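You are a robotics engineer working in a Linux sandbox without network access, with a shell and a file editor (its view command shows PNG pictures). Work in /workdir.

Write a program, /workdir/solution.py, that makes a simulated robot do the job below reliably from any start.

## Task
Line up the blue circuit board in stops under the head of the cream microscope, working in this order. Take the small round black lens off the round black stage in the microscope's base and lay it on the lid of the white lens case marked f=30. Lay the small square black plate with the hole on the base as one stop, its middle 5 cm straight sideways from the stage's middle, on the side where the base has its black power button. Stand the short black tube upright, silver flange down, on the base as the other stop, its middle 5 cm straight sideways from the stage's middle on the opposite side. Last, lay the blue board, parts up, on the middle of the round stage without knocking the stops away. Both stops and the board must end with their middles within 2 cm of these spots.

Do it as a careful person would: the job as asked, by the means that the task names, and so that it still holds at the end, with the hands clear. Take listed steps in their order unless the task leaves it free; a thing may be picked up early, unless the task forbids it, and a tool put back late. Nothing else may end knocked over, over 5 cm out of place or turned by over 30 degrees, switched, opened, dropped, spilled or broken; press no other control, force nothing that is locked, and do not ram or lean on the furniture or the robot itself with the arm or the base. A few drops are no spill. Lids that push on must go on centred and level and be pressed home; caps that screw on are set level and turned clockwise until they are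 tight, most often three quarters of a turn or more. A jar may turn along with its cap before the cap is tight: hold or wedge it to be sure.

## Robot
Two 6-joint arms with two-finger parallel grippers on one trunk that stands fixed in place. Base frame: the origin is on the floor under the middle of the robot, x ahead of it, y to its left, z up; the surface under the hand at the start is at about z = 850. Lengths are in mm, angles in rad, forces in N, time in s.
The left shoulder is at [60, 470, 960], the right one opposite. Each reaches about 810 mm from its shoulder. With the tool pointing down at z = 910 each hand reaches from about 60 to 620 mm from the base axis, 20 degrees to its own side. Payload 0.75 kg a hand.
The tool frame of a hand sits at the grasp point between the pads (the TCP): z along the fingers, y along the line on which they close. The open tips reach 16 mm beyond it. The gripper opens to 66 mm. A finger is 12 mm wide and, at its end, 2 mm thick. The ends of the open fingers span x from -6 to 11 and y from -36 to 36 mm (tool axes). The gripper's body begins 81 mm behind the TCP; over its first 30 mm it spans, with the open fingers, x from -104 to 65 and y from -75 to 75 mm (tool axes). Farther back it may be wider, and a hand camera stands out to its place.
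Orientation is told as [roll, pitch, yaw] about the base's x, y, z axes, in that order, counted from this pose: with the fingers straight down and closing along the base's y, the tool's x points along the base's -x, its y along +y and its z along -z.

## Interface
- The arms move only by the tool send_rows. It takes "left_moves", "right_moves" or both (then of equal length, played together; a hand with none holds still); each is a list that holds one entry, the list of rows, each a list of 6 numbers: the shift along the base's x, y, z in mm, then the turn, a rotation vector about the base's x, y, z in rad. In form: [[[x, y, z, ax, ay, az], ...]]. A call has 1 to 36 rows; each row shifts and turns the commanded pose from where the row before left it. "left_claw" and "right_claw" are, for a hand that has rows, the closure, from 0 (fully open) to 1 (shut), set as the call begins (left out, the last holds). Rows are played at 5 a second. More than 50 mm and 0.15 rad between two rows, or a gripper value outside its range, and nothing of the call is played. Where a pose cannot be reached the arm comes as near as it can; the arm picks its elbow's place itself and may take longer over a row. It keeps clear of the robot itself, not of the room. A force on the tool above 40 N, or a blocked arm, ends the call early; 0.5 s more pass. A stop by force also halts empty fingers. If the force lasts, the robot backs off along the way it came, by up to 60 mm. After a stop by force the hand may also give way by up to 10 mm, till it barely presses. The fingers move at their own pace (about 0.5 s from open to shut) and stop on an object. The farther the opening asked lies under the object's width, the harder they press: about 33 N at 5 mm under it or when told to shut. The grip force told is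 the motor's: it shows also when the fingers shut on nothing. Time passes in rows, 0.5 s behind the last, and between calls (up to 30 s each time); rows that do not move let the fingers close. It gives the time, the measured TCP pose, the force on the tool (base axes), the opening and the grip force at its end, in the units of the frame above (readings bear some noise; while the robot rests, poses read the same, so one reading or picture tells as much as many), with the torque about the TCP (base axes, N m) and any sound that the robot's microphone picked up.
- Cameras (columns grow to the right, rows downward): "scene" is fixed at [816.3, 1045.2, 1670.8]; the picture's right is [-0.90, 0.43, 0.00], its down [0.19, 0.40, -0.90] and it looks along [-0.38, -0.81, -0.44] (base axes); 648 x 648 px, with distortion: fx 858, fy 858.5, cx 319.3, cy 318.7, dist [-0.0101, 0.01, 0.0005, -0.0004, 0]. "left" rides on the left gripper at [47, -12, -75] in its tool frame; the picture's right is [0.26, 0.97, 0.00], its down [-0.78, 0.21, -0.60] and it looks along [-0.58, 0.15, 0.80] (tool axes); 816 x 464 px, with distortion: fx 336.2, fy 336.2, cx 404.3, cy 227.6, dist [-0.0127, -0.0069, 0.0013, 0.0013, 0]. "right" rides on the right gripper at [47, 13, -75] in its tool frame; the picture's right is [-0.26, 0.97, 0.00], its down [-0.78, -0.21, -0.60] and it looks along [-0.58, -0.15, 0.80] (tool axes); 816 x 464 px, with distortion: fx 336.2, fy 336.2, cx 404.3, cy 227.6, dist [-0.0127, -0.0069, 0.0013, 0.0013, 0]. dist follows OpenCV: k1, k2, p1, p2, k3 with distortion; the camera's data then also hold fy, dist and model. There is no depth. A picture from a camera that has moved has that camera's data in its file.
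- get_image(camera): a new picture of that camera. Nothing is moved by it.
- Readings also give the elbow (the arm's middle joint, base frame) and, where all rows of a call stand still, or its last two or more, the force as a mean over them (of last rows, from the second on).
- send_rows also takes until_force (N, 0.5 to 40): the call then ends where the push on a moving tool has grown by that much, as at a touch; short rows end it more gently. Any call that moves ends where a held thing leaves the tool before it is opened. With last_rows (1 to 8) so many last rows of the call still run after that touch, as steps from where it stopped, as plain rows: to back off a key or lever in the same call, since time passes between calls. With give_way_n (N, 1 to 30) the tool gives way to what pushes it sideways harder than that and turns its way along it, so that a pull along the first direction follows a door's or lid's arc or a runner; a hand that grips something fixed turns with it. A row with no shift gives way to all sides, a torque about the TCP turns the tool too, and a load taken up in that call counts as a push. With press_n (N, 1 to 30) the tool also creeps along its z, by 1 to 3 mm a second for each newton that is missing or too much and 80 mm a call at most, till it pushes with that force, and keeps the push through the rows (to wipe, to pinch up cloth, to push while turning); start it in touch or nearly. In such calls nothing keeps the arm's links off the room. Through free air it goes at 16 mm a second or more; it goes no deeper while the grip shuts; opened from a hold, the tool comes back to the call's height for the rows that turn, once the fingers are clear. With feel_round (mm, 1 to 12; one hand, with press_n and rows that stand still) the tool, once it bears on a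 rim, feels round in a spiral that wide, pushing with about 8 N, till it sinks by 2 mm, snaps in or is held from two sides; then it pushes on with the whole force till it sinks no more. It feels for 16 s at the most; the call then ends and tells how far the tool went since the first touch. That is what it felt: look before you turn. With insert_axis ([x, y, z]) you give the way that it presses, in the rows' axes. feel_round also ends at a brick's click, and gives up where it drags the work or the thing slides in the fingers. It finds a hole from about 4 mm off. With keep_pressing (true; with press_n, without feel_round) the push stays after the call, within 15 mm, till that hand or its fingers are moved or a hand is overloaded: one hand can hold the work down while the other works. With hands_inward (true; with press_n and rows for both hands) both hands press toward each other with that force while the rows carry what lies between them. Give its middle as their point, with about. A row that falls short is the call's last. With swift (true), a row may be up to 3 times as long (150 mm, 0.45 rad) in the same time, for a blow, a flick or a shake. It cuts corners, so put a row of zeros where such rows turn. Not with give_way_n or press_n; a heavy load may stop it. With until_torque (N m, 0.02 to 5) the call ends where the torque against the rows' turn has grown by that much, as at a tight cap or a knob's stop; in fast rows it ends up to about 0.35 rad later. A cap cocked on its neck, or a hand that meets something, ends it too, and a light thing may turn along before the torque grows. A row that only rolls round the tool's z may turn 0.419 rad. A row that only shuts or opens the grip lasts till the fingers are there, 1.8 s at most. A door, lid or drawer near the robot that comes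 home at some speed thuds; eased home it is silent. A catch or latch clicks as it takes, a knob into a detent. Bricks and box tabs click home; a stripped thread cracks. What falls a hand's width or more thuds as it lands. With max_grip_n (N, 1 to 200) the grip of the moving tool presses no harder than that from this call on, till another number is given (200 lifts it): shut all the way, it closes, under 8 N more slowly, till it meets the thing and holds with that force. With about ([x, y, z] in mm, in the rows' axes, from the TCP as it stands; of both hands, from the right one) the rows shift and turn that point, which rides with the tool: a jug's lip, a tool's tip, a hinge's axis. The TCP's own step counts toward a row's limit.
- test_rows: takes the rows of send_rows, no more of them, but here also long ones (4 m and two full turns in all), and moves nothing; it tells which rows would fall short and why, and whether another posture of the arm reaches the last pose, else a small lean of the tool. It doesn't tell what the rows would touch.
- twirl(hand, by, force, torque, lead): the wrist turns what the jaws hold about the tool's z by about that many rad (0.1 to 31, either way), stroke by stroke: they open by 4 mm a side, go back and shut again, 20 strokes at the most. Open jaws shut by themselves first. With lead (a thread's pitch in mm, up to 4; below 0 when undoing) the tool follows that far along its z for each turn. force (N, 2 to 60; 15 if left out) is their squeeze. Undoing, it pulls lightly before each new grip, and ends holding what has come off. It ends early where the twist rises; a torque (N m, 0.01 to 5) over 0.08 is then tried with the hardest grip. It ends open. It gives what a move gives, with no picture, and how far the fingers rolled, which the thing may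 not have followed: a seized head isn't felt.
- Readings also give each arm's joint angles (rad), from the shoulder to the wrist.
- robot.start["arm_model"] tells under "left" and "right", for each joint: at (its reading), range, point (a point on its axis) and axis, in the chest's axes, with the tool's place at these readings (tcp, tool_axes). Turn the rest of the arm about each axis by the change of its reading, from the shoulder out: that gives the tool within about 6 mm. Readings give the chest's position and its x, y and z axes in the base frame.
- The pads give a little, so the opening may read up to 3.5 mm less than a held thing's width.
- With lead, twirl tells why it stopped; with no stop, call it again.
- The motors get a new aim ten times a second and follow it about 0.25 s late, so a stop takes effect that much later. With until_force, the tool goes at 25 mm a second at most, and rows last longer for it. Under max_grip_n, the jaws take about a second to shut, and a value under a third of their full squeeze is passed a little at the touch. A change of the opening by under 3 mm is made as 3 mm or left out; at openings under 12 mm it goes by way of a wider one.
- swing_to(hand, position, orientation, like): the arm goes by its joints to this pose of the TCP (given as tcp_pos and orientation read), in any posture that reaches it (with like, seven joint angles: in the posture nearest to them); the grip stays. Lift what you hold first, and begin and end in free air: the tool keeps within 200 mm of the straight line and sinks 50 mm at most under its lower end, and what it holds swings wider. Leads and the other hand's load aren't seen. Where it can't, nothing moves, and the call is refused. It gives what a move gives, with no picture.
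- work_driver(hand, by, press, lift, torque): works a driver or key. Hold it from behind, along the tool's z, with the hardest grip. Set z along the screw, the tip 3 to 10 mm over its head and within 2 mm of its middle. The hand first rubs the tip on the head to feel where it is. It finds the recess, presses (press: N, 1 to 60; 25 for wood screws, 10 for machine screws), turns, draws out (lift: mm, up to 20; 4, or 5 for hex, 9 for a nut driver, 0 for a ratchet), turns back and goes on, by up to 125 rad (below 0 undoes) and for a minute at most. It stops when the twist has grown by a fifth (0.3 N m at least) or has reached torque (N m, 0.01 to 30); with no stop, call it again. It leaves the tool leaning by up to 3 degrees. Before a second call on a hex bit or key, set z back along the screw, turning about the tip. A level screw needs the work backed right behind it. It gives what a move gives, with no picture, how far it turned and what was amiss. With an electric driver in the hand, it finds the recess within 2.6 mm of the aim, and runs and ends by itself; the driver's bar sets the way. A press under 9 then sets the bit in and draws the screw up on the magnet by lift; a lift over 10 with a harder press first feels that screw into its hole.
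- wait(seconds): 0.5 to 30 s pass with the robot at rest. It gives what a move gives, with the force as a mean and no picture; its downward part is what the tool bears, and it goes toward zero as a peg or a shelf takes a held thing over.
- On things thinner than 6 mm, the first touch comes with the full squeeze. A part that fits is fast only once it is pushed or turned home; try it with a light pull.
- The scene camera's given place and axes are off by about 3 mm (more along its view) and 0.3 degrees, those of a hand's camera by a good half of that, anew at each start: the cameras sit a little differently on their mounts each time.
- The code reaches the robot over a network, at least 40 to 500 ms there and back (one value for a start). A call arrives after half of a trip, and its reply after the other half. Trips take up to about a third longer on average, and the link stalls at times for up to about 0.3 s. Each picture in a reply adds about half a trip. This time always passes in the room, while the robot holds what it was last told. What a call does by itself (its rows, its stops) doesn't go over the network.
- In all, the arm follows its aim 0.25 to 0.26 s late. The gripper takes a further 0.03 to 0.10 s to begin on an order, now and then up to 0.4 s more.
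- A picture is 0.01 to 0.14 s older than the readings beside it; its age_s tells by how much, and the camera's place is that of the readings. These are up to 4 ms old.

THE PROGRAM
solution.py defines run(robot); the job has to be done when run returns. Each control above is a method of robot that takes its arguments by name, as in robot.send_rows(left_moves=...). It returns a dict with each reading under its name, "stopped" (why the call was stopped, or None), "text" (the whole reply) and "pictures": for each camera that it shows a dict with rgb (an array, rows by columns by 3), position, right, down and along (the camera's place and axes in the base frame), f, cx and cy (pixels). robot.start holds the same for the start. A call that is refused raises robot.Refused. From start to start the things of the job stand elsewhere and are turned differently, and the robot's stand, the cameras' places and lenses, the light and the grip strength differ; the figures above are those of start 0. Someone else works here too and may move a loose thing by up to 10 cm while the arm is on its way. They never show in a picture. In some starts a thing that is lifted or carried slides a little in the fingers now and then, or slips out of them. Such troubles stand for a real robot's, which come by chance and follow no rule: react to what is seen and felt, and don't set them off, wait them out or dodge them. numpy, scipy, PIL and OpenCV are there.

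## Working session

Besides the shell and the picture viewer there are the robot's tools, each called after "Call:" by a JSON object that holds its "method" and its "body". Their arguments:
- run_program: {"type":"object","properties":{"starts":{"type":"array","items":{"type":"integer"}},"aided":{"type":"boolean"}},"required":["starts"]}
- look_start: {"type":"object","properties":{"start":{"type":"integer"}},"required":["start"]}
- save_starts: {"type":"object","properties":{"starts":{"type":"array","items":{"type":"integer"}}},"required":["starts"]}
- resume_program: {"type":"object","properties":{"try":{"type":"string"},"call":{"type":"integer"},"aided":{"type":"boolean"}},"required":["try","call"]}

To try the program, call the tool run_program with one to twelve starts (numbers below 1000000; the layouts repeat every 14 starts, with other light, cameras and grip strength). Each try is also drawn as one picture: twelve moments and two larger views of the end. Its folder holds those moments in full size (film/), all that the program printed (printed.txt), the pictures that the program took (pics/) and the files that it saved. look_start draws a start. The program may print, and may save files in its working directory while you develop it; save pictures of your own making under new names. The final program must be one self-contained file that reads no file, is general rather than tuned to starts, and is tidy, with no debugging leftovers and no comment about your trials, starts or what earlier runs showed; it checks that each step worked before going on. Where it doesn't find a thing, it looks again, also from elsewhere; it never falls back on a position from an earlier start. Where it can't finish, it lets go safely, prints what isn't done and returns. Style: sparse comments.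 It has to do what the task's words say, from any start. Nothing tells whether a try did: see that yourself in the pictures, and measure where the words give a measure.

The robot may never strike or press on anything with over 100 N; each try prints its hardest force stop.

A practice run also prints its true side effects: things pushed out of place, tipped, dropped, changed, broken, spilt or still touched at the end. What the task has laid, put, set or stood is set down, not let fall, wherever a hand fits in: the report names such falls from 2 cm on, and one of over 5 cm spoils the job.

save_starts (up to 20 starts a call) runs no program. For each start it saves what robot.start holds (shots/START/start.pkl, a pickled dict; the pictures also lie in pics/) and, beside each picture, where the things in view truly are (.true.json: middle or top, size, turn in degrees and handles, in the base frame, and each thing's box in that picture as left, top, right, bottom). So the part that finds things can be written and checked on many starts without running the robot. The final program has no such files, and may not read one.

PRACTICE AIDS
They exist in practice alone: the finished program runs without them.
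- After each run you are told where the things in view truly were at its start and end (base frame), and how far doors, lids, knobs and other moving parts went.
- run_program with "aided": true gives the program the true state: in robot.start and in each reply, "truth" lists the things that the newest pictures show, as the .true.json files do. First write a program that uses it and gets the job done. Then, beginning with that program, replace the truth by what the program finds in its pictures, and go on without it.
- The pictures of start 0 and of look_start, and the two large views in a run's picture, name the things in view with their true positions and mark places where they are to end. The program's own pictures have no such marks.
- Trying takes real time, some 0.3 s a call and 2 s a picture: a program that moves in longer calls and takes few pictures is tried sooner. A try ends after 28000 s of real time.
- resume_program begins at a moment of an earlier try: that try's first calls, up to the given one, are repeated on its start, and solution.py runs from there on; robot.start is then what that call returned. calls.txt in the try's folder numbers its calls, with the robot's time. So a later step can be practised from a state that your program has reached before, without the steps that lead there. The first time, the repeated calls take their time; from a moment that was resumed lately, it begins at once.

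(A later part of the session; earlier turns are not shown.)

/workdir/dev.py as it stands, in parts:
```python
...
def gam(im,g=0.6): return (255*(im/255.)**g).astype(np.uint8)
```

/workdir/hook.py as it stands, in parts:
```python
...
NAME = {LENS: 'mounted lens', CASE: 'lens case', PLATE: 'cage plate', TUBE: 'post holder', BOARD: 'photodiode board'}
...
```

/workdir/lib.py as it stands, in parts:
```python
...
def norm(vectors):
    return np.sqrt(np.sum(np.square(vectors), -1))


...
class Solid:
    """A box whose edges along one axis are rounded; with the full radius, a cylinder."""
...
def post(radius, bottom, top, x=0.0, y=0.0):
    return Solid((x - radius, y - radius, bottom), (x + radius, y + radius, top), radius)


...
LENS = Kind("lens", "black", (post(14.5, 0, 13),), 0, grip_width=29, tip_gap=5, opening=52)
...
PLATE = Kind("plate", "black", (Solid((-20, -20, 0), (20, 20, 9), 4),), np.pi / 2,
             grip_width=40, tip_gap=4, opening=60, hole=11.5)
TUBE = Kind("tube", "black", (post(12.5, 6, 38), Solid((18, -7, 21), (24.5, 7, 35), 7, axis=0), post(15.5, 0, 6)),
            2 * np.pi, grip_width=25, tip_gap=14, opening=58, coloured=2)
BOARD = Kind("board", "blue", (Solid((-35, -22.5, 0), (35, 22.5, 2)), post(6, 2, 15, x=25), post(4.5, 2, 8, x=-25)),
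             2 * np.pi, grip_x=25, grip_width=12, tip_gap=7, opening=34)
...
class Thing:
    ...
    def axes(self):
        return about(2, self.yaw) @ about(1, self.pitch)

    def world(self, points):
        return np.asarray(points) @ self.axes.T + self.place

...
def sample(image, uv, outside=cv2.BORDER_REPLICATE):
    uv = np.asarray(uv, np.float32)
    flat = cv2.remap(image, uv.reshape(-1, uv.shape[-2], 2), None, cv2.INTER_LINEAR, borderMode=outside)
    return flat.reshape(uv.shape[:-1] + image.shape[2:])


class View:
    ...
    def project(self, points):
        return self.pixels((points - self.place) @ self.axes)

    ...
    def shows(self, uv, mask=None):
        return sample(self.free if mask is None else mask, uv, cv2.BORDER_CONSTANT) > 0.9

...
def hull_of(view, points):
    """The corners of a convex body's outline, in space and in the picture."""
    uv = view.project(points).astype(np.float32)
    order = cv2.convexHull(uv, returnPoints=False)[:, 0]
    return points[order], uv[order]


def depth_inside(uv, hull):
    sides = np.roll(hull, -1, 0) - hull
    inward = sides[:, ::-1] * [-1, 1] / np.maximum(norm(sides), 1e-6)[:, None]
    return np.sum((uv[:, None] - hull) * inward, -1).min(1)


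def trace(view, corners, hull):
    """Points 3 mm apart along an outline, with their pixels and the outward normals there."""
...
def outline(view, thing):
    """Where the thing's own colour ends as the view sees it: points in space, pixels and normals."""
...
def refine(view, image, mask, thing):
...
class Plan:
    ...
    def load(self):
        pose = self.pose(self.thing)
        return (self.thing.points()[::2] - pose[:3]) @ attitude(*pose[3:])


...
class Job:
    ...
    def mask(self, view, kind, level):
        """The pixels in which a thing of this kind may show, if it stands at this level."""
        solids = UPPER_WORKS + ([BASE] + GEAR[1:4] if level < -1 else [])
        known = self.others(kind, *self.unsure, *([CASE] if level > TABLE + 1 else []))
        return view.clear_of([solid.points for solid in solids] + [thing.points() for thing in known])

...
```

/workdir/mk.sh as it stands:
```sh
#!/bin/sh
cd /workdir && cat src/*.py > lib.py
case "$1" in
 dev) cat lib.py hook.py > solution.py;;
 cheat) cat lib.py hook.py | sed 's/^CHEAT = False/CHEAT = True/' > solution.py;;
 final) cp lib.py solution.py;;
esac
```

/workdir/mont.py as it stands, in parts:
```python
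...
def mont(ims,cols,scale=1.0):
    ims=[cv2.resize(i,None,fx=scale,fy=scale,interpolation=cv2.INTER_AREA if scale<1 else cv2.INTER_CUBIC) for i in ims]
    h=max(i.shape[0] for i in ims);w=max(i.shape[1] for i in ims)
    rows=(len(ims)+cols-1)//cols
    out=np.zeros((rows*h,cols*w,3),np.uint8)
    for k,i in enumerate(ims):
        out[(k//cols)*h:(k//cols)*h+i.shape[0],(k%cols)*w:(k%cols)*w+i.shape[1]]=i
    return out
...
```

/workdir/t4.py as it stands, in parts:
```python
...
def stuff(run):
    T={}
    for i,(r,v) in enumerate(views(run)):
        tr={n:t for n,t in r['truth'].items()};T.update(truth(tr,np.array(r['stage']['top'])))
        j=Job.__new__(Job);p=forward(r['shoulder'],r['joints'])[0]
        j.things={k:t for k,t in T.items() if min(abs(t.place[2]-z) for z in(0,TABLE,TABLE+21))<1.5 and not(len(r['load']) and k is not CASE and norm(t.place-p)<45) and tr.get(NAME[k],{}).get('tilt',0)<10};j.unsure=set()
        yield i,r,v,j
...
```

```bash
cd /workdir && cat lk.py t4.py ev.py; cat t3.py | head -60; ls runs
```

```text
import sys,pickle,cv2,numpy as np
from lib import *
from dev import mont,gam
def views(run):
    for r in pickle.load(open(f'{run}/looks.pkl','rb')):
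        p=dict(r['pic']);p['rgb']=cv2.imdecode(p['rgb'],1);v=View(p);v.hide_hand(r['mount'],r['width'],r.get('load',NOTHING));v.place,v.axes=r['place'],r['axes'];yield r,v
if __name__=='__main__':
    idx=[int(a) for a in sys.argv[4:]];ims=[]
    for i,(r,v) in enumerate(views(sys.argv[1])):
        if idx and i not in idx: continue
        im=gam(v.rgb[...,::-1].astype(np.uint8),.7).copy();cv2.putText(im,str(i),(5,25),0,.9,(0,255,0),2);ims.append(im)
    cv2.imwrite('v/a.png',mont(ims,int(sys.argv[2]),float(sys.argv[3])))
"""perception on logged looks: local check at the true pose, and global search"""
from lk import *
from t3 import truth,NAME
import glob,collections
from multiprocessing import Pool
np.set_printoptions(precision=1,suppress=True,linewidth=200)
def stuff(run):
    T={}
    for i,(r,v) in enumerate(views(run)):
        tr={n:t for n,t in r['truth'].items()};T.update(truth(tr,np.array(r['stage']['top'])))
        j=Job.__new__(Job);p=forward(r['shoulder'],r['joints'])[0]
        j.things={k:t for k,t in T.items() if min(abs(t.place[2]-z) for z in(0,TABLE,TABLE+21))<1.5 and not(len(r['load']) and k is not CASE and norm(t.place-p)<45) and tr.get(NAME[k],{}).get('tilt',0)<10};j.unsure=set()
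        yield i,r,v,j
def one(run):
    out=[]
    for i,r,v,j in stuff(run):
        for k,t in j.things.items():
            m=j.mask(v,k,t.place[2]);shown=v.shows(outline(v,t)[1],m).mean();d=norm(t.place-v.place)
            if shown>.5 and d<400 and NAME[k] in r['truth']:
                s,f=recognise(v,m,t);out.append(('true',run[5:],i,k.name,s,shown,d,norm(f.place-t.place),np.degrees(wrap(f.yaw-t.yaw,k.period or 1e-6))))
        if i%2==0 or len(sys.argv)>2:
          things=j.things;j.unsure={LENS,PLATE,TUBE,BOARD}|({CASE} if i%4==0 or CASE not in things else set())
          for k in j.unsure:
            for mid,reach in j.levels(k):
                s,f=locate(v,j.mask(v,k,mid[2]),k,mid,reach)
                if f is not None:
                    t=things.get(k);e=norm(f.place-t.place) if t else 999;on=min([(norm((o.place-f.place)[:2]),kk.name) for kk,o in things.items()],default=(999,''))
                    out.append(('found' if e<6 else 'false',run[5:],i,k.name,s,f.place,on[1] if on[0]<45 else '',e,np.degrees(wrap(f.yaw-t.yaw,k.period or 1e-6)) if t else 0))
    return out
if __name__=='__main__':
    runs=[r for a in sys.argv[1].split(',') for r in sorted(glob.glob('runs/'+a))];O=sum(Pool(2).map(one,runs),[]);pickle.dump(O,open('v/t4.pkl','wb'))
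    for k in NAME:
        a=[o for o in O if o[0]=='true' and o[3]==k.name];s=np.array([o[4] for o in a if o[5]>.85]);f=sorted([o for o in O if o[0]=='false' and o[3]==k.name],key=lambda o:-o[4]);g=[o for o in O if o[0]=='found' and o[3]==k.name and o[4]>SURE]
        print(k.name,len(s),'true pct',np.percentile(s,[0,2,10,50]).round(2).tolist(),'partly',np.percentile([o[4] for o in a if o[5]<=.85],[0,10,50]).round(2).tolist(),'err>4:',sum(o[7]>4 and o[4]>SURE for o in a),'yaw>10:',sum(abs(o[8])>10 and o[4]>SURE for o in a),'| found',len(g),'badyaw',sum(abs(o[8])>12 for o in g),'false>SURE',sum(o[4]>SURE for o in f))
        print('   low:',' '.join(f'{o[1][1:]}#{o[2]}:{o[4]:.2f}'.replace('start','') for o in sorted([o for o in a if o[5]>.85],key=lambda o:o[4])[:5]))
        print('   false:',' '.join(f'{o[1][1:]}#{o[2]}:{o[4]:.2f}{o[5].astype(int)}{o[6]}'.replace('start','') for o in f[:5]))
import sys,pickle,numpy as np
np.set_printoptions(precision=0,suppress=True)
run=sys.argv[1];L=open(run+'/events.txt').read().split('\n');R=pickle.load(open(run+'/looks.pkl','rb'));a,b=int(sys.argv[2]),int(sys.argv[3])
N={'mounted lens':'lens','lens case':'case','cage plate':'plate','post holder':'tube','photodiode board':'board'}
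for i,l in enumerate(L):
    if l.startswith(('STOP',)) or (l.startswith('TROUBLE') and not L[i-1].startswith('STOP')):
        print('\n'.join(x[:125] for x in L[max(i-a,0):i+b] if not x.startswith('TROUBLE the right arm was st') and not x.startswith('TROUBLE the left arm was st')));print('--')
last={}
for i,r in enumerate(R):
    for n,t in r['truth'].items():
        if n in N:
            p=np.array(t['centre'])-r['stage']['top']
            if n not in last or np.linalg.norm(p-last[n])>3: print(f"#{i} {N[n]} {p} y{t['yaw']:.0f} t{t.get('tilt',0):.0f}",end='; ') if n in last else 0
            last[n]=p
print()
from lib import *
from dev import load,mont,gam
import pickle,time,sys
np.set_printoptions(precision=1,suppress=True,linewidth=200)
NAME={LENS:'mounted lens',CASE:'lens case',PLATE:'cage plate',TUBE:'post holder',BOARD:'photodiode board'}
def truth(T,S):
    o={}
    for k,n in NAME.items():
        if n in T:
            t=T[n];y=np.radians(t['yaw']);p=np.r_[t['centre'][:2],t['foot_top_z'][0]]-S
            if k is TUBE:p=p-4.5*heading(y)
            o[k]=Thing(k,p,y)
    return o
def draw(im,v,t,col):
    _,uv,n=outline(v,t)
    for u in uv: cv2.circle(im,tuple(np.round(u*8).astype(int)),6,col,-1,cv2.LINE_AA,3)
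if __name__=='__main__':
  for s in map(int,sys.argv[1:]):
    D=pickle.load(open(f'runs/004_start{s}/log.pkl','rb'));side=D['side'];S=D['S'];TT=truth(load(s)[1],S);cal=Calibration(side,np.r_[S[:2]+[9,-7],0]);co,cR=camera_mount(side);ims=[]
    P=[b for b in D['log'] if 'pic' in b][::2]
    for b in P:
        t0=time.time();v=View(b['pic']);R=v.axes@cR.T;q=inverse(SHOULDER[side],v.place+912*UP-R@co,R)
        m=fit_fingers(v,side,65.9)
        if m is not None:cal.mounts.append(m)
        v.hide_fingers(cal.mount,66);v.place,v.axes=cal.camera(q);pred=v.place.copy();g=fit_grid(v)
        if g is not None: v.axes=g.axes;v.place=np.r_[v.place[:2],g.place[2]]
        up=[u.points for u in UPPER_WORKS]
        sc,st=locate(v,STAGE,np.zeros(3),60,up);ray=(st.place-v.place)@v.axes if sc>.5 else None
        t1=time.time();cal.learn(q,g,ray);v.place,v.axes=cal.camera(q);t2=time.time()
        o=f'{len(ims)} h{v.place[2]+62:.0f} jump{v.place-pred} st{sc:.2f}';im=gam(b['pic']['rgb'][...,::-1]).copy()
        for k,t in TT.items():
            sc,f=locate(v,k,np.zeros(3),30,up) if k is LENS else locate(v,k,np.r_[v.place[:2],TABLE],400,up+[BASE.points])
            vis=v.shows(v.project(t.points()),v.clear_of(up+[BASE.points]*(k is not LENS))).mean()
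            if f is None: o+=f' | {k.name[-4:]} v{vis:.1f} -'*(vis>.3);continue
            e=norm(f.place-t.place)
            if vis>.3 or sc>.4:o+=f' | {k.name[-4:]} v{vis:.1f} s{sc:.2f} e{e:.1f}'+(f' y{np.degrees(wrap(f.yaw-t.yaw,k.period)):.0f}' if k.period and e<10 else '')
            if sc>.4:draw(im,v,f,(0,255,0) if e<8 else (0,0,255))
        print(o);ims.append(im)
    print(t1-t0,t2-t1,time.time()-t2)
    cv2.imwrite('v/a.png',mont(ims[:12],3,.8))
003_start11
004_start0
004_start10
004_start12
004_start6
004_start7
005_start5
006_start5
007_start5
008_start0
008_start10
009_start0
009_start1
009_start10
009_start7
010_start11
010_start12
010_start13
010_start2
010_start3
010_start4
010_start6
010_start8
010_start9
011_start3
011_start6
011_start9
012_start17
012_start23
012_start3
012_start9
```

View /workdir/start0/pics/000_scene.png

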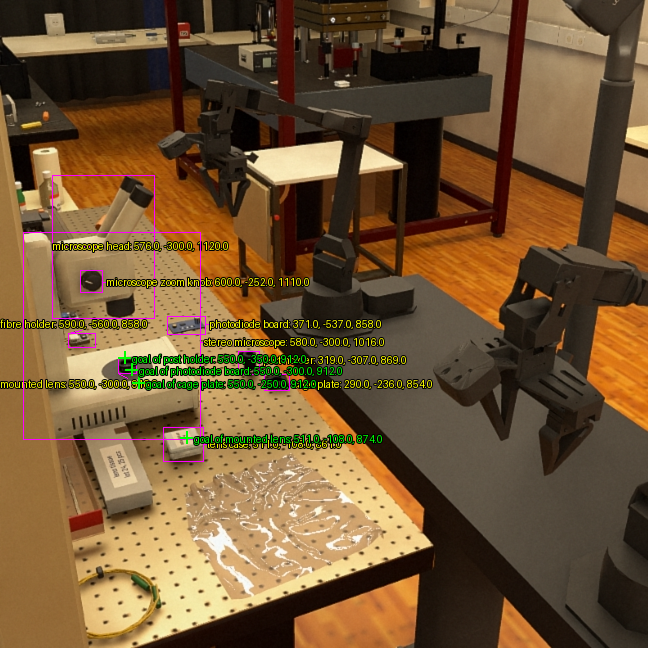

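```bash
cd /workdir && cat dev.py && cat > cr.py <<'EOF'
"""crops of a kind at its true pose: cr.py kindname glob n seed"""
from t4 import *
def crop(v,t,half=42,size=150):
    c=v.project(t.world([0,0,t.kind.height/2]));s=half*v.focus[0]/((t.place-v.place)@v.axes[:,2])
    M=np.array([[2*s/size,0,c[0]-s],[0,2*s/size,c[1]-s]])
    return cv2.warpAffine(v.rgb[...,::-1].astype(np.uint8),M,(size,size),flags=cv2.INTER_CUBIC|cv2.WARP_INVERSE_MAP)
if __name__=='__main__':
    k=globals()[sys.argv[1]];ims=[];rng=np.random.default_rng(int(sys.argv[4]))
    for run in [r for a in sys.argv[2].split(',') for r in sorted(glob.glob('runs/'+a))]:
        for i,r,v,j in stuff(run):
            t=j.things.get(k)
            if t is None or NAME[k] not in r['truth']:continue
            if v.shows(outline(v,t)[1],j.mask(v,k,t.place[2])).mean()>.6 and norm(t.place-v.place)<400:
                im=gam(crop(v,t,{LENS:26,TUBE:36,PLATE:36}.get(k,46)),.7).copy();cv2.putText(im,f'{run[6:8]}_{run[14:]}#{i}',(2,10),0,.35,(0,255,0),1);ims.append(im)
    print(len(ims));ims=[ims[i] for i in sorted(rng.choice(len(ims),int(sys.argv[3]),replace=False))]
    cv2.imwrite('v/a.png',mont(ims,10,1))
EOF
export OMP_NUM_THREADS=1 OPENBLAS_NUM_THREADS=1; ./mk.sh final; python3 cr.py LENS '009*,010*' 50 0; cp v/a.png v/lens.png; python3 cr.py BOARD '009*,010*' 40 0; cp v/a.png v/board.png
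```

```text
import json,pickle,numpy as np,cv2
from mont import mont
def load(s):
    d=pickle.load(open(f'shots/{s}/start.pkl','rb'))
    T={}
    for c in ('scene','right','left'):
        for t in json.load(open(f'shots/{s}/pics/000_{c}.true.json'))['things']:
            T.setdefault(t['name'],t)
    return d,T
def Rof(p): 
    R=np.array([p['right'],p['down'],p['along']],float)
    u,_,vt=np.linalg.svd(R); return u@vt
def proj(p,X):
    X=np.asarray(X,float).reshape(-1,3)
    c=(X-np.array(p['position']))@Rof(p).T
    x,y=c[:,0]/c[:,2],c[:,1]/c[:,2]
    k1,k2,p1,p2,k3=p['dist']; r=x*x+y*y; g=1+k1*r+k2*r*r
    xd=x*g+2*p1*x*y+p2*(r+2*x*x); yd=y*g+p1*(r+2*y*y)+2*p2*x*y
    return np.c_[p['f']*xd+p['cx'],p['fy']*yd+p['cy']]
def virtual(p,target,fov_mm,n,up=(0,0,1)):
    """re-render the picture as a camera looking at target, upright"""
    o=np.array(p['position'],float); a=np.array(target,float)-o; D=np.linalg.norm(a); a/=D
    r=np.cross(a,up); r/=np.linalg.norm(r); dn=np.cross(a,r)
    f=n*D/fov_mm
    u,v=np.meshgrid(np.arange(n)-n/2,np.arange(n)-n/2)
    X=o+(a*f+u[...,None]*r+v[...,None]*dn)
    m=proj(p,X).reshape(n,n,2).astype(np.float32)
    im=cv2.remap(np.ascontiguousarray(p['rgb'][...,::-1]),m[...,0],m[...,1],cv2.INTER_CUBIC)
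    return im,dict(position=o,right=r,down=dn,along=a,f=f,fy=f,cx=n/2,cy=n/2,dist=np.zeros(5))
def line(im,p,P,col=(0,255,0),closed=False):
    q=proj(p,P); cv2.polylines(im,[np.round(q*16).astype(np.int32)],closed,col,1,cv2.LINE_AA,4)
def box(im,p,lo,hi,R=np.eye(3),t=np.zeros(3),col=(0,255,0)):
    c=np.array([[x,y,z] for x in(lo[0],hi[0]) for y in(lo[1],hi[1]) for z in(lo[2],hi[2])],float)@R.T+t
    for a,b in[(0,1),(2,3),(4,5),(6,7),(0,2),(1,3),(4,6),(5,7),(0,4),(1,5),(2,6),(3,7)]: line(im,p,c[[a,b]],col)
def circ(im,p,c,r,n=(0,0,1),col=(0,255,0)):
    n=np.array(n,float);n/=np.linalg.norm(n);a=np.cross(n,[0.3,1,0.01]);a/=np.linalg.norm(a);b=np.cross(n,a)
    t=np.linspace(0,2*np.pi,40)[:,None]; line(im,p,np.array(c)+r*(np.cos(t)*a+np.sin(t)*b),col)
def gam(im,g=0.6): return (255*(im/255.)**g).astype(np.uint8)
121
82
```

View /workdir/v/lens.png

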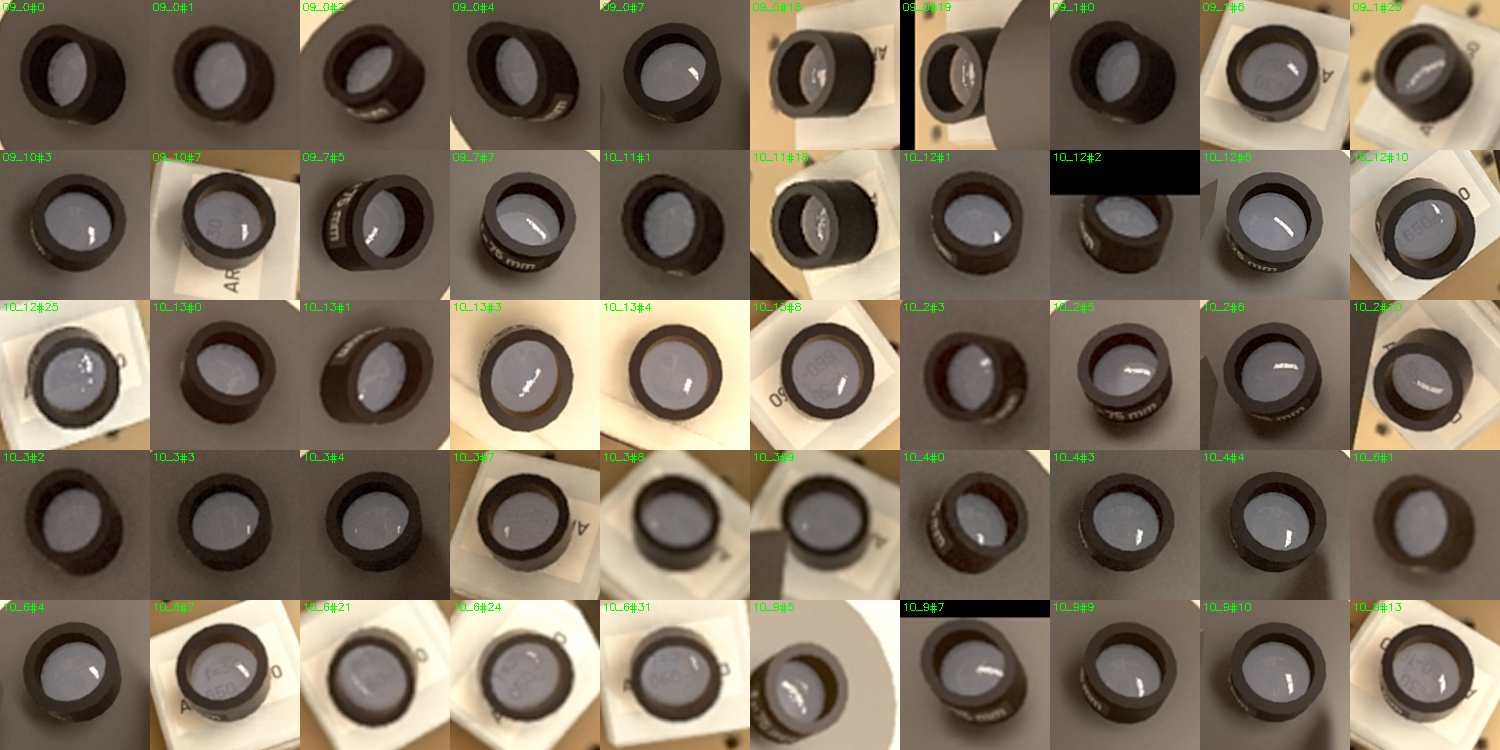

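View /workdir/v/board.png

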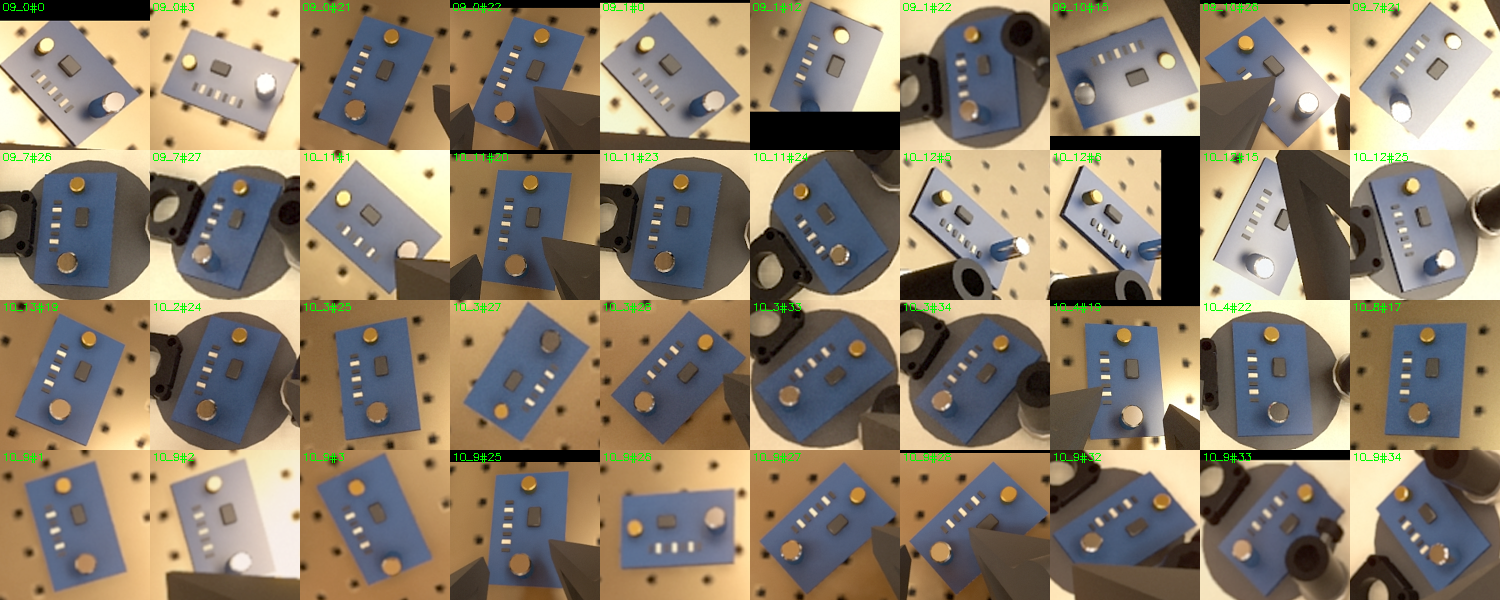

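```bash
cd /workdir && export OMP_NUM_THREADS=1 OPENBLAS_NUM_THREADS=1; python3 cr.py TUBE '009*,010*' 50 0; cp v/a.png v/tube.png; python3 cr.py CASE '009*,010*' 40 0; cp v/a.png v/case.png
```

```text
112
66
```

View /workdir/v/tube.png

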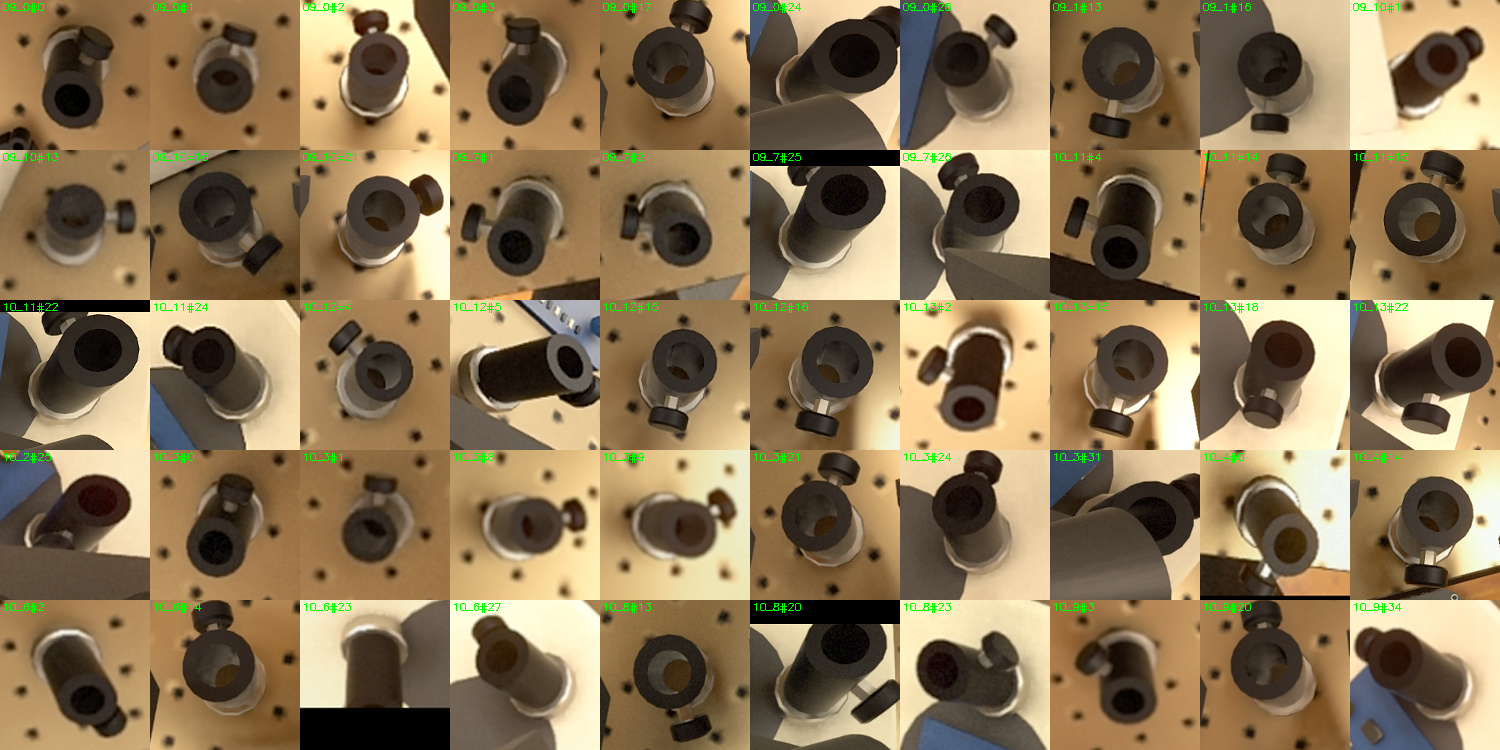

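View /workdir/v/case.png

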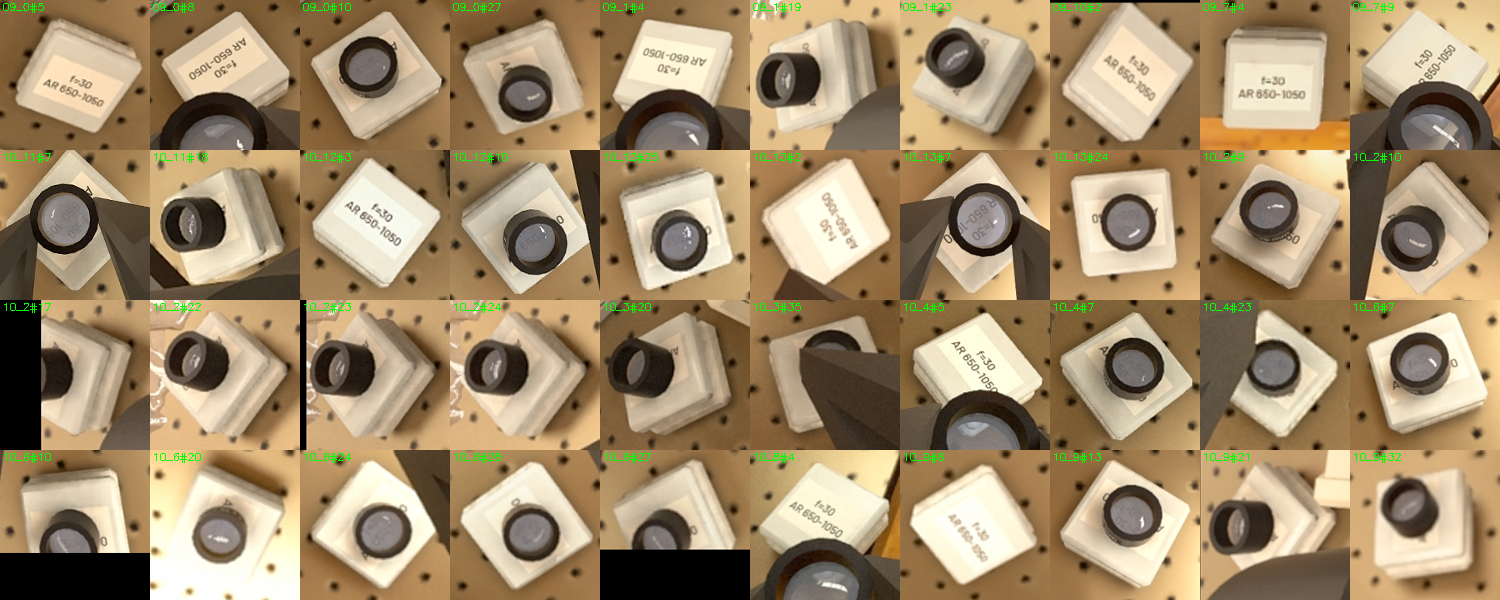

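```bash
cd /workdir && export OMP_NUM_THREADS=1 OPENBLAS_NUM_THREADS=1; ls runs/010_start6 | head -30; python3 - <<'EOF'
import json,collections,glob
c=collections.Counter()
for s in range(40):
    for cam in ('scene',):
        n=[t['name'] for t in json.load(open(f'shots/{s}/pics/000_{cam}.true.json'))['things']]
        c.update(n)
print(c)
EOF
cp -r src old/src_v2
cat > g2.py <<'EOF'
from t4 import *
import itertools
S={LENS:[],BOARD:[]}
for run in sorted(glob.glob('runs/009*')+glob.glob('runs/010*'))[::2]:
    for i,r,v,j in stuff(run):
        for k in S:
            t=j.things.get(k)
            if t is None or NAME[k] not in r['truth']:continue
            m=j.mask(v,k,t.place[2])
            if v.shows(outline(v,t)[1],m).mean()>.9 and norm(t.place-v.place)<330:
                f=refine(v,v.unlike[k.colour],m,t)
                if norm(f.place-t.place)<2:S[k].append((v,f))
def sup(v,t,shapes,img):
    sh=[hull_of(v,t.world(s.points)) for s in shapes];o=[]
    for s in sh:
        p,uv,n=trace(v,*s);keep=np.ones(len(uv),bool)
        for q in sh:
            if q is not s:keep&=depth_inside(uv,q[1])>-.5
        sc=v.focus[0]/norm(t.place-v.place)
        if keep.any():o+=list(np.clip(sample(img,uv[keep]-sc*.7*n[keep])-sample(img,uv[keep]+sc*.7*n[keep]),-1,2))
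    return np.mean(o) if o else 0
print({k.name:len(a) for k,a in S.items()})
R=[(np.mean([sup(v,t,[post(a,13,13),post(b,z,z)],v.unlike['black']) for v,t in S[LENS][::2]]),a,b,z) for a in(10.5,11,11.5,12) for b in(10,10.5,11,11.5) for z in(4,6,7,8,10)]
print(sorted(R)[-4:])
for nm,opts in dict(chip=[Solid((x0,y0,2),(x0+L,y0+W,h)) for x0 in(-13,-12,-11) for L in(10,11,12) for y0 in(0,1) for W in(7,8) for h in(3.5,4.5)],
   brass=[post(r,2,h,x=x) for r in(3.5,4,4.5) for h in(6,7,8,9) for x in(-25,-24.5,-24)],
   can=[post(r,h,h,x=x) for r in(5,5.5,6) for h in(14,15,16) for x in(24.5,25,25.5)],
   white=[Solid((x-a,-12-b,2),(x+a,-12+b,3.3)) for x in(-1.5,-1,-.5) for a in(1,1.5,2) for b in(2,2.5,3)]).items():
    R=[(np.mean([sup(v,t,[s],v.unlike['blue']) for v,t in S[BOARD]]),n) for n,s in enumerate(opts)]
    for sc,n in sorted(R)[-2:]:print(nm,round(sc,2),opts[n].middle,opts[n].half)
EOF
python3 g2.py
```

```text
calls.txt
events.txt
film
film.png
looks.pkl
pics
printed.txt
solution.py
Counter({'mounted lens': 40, 'lens case': 40, 'cage plate': 40, 'microscope stage': 40, 'post holder': 40, 'photodiode board': 40, 'stereo microscope power button': 38, 'microscope head': 37, 'stereo microscope': 30, 'fibre holder': 29, 'microscope focus knob': 26, 'parts box': 21, 'plastic wrapping film': 21, 'microscope zoom knob': 20, 'cleaning swab': 10, 'hex driver': 4, 'sleeved splice': 4, 'swab tray': 3, 'fusion splicer heat button': 3, 'fusion splicer splice button': 3, 'fusion splicer power button': 3, 'hand power meter power button': 2, 'sleeve oven lid': 2, 'splicer wind cover': 2, 'fusion splicer': 2})
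{'lens': 47, 'board': 22}
[(np.float32(1.1580948), 11.5, 11, 7), (np.float32(1.2500769), 12, 11, 7), (np.float32(1.2527305), 11.5, 11.5, 6), (np.float32(1.3413836), 12, 11.5, 6)]
chip 1.14 [-6.   4.   3.2] [5.  4.  1.2]
chip 1.18 [-6.5  4.   2.8] [5.5 4.  0.8]
brass 1.78 [-25.    0.    5.5] [4.  4.  3.5]
brass 1.78 [-25.   0.   5.] [4. 4. 3.]
can 1.39 [25.  0. 14.] [6. 6. 0.]
can 1.4 [25.5  0.  14. ] [6. 6. 0.]
white 1.12 [ -1.  -12.    2.6] [1.5 2.5 0.6]
white 1.2 [ -1.  -12.    2.6] [1.5 3.  0.6]
```

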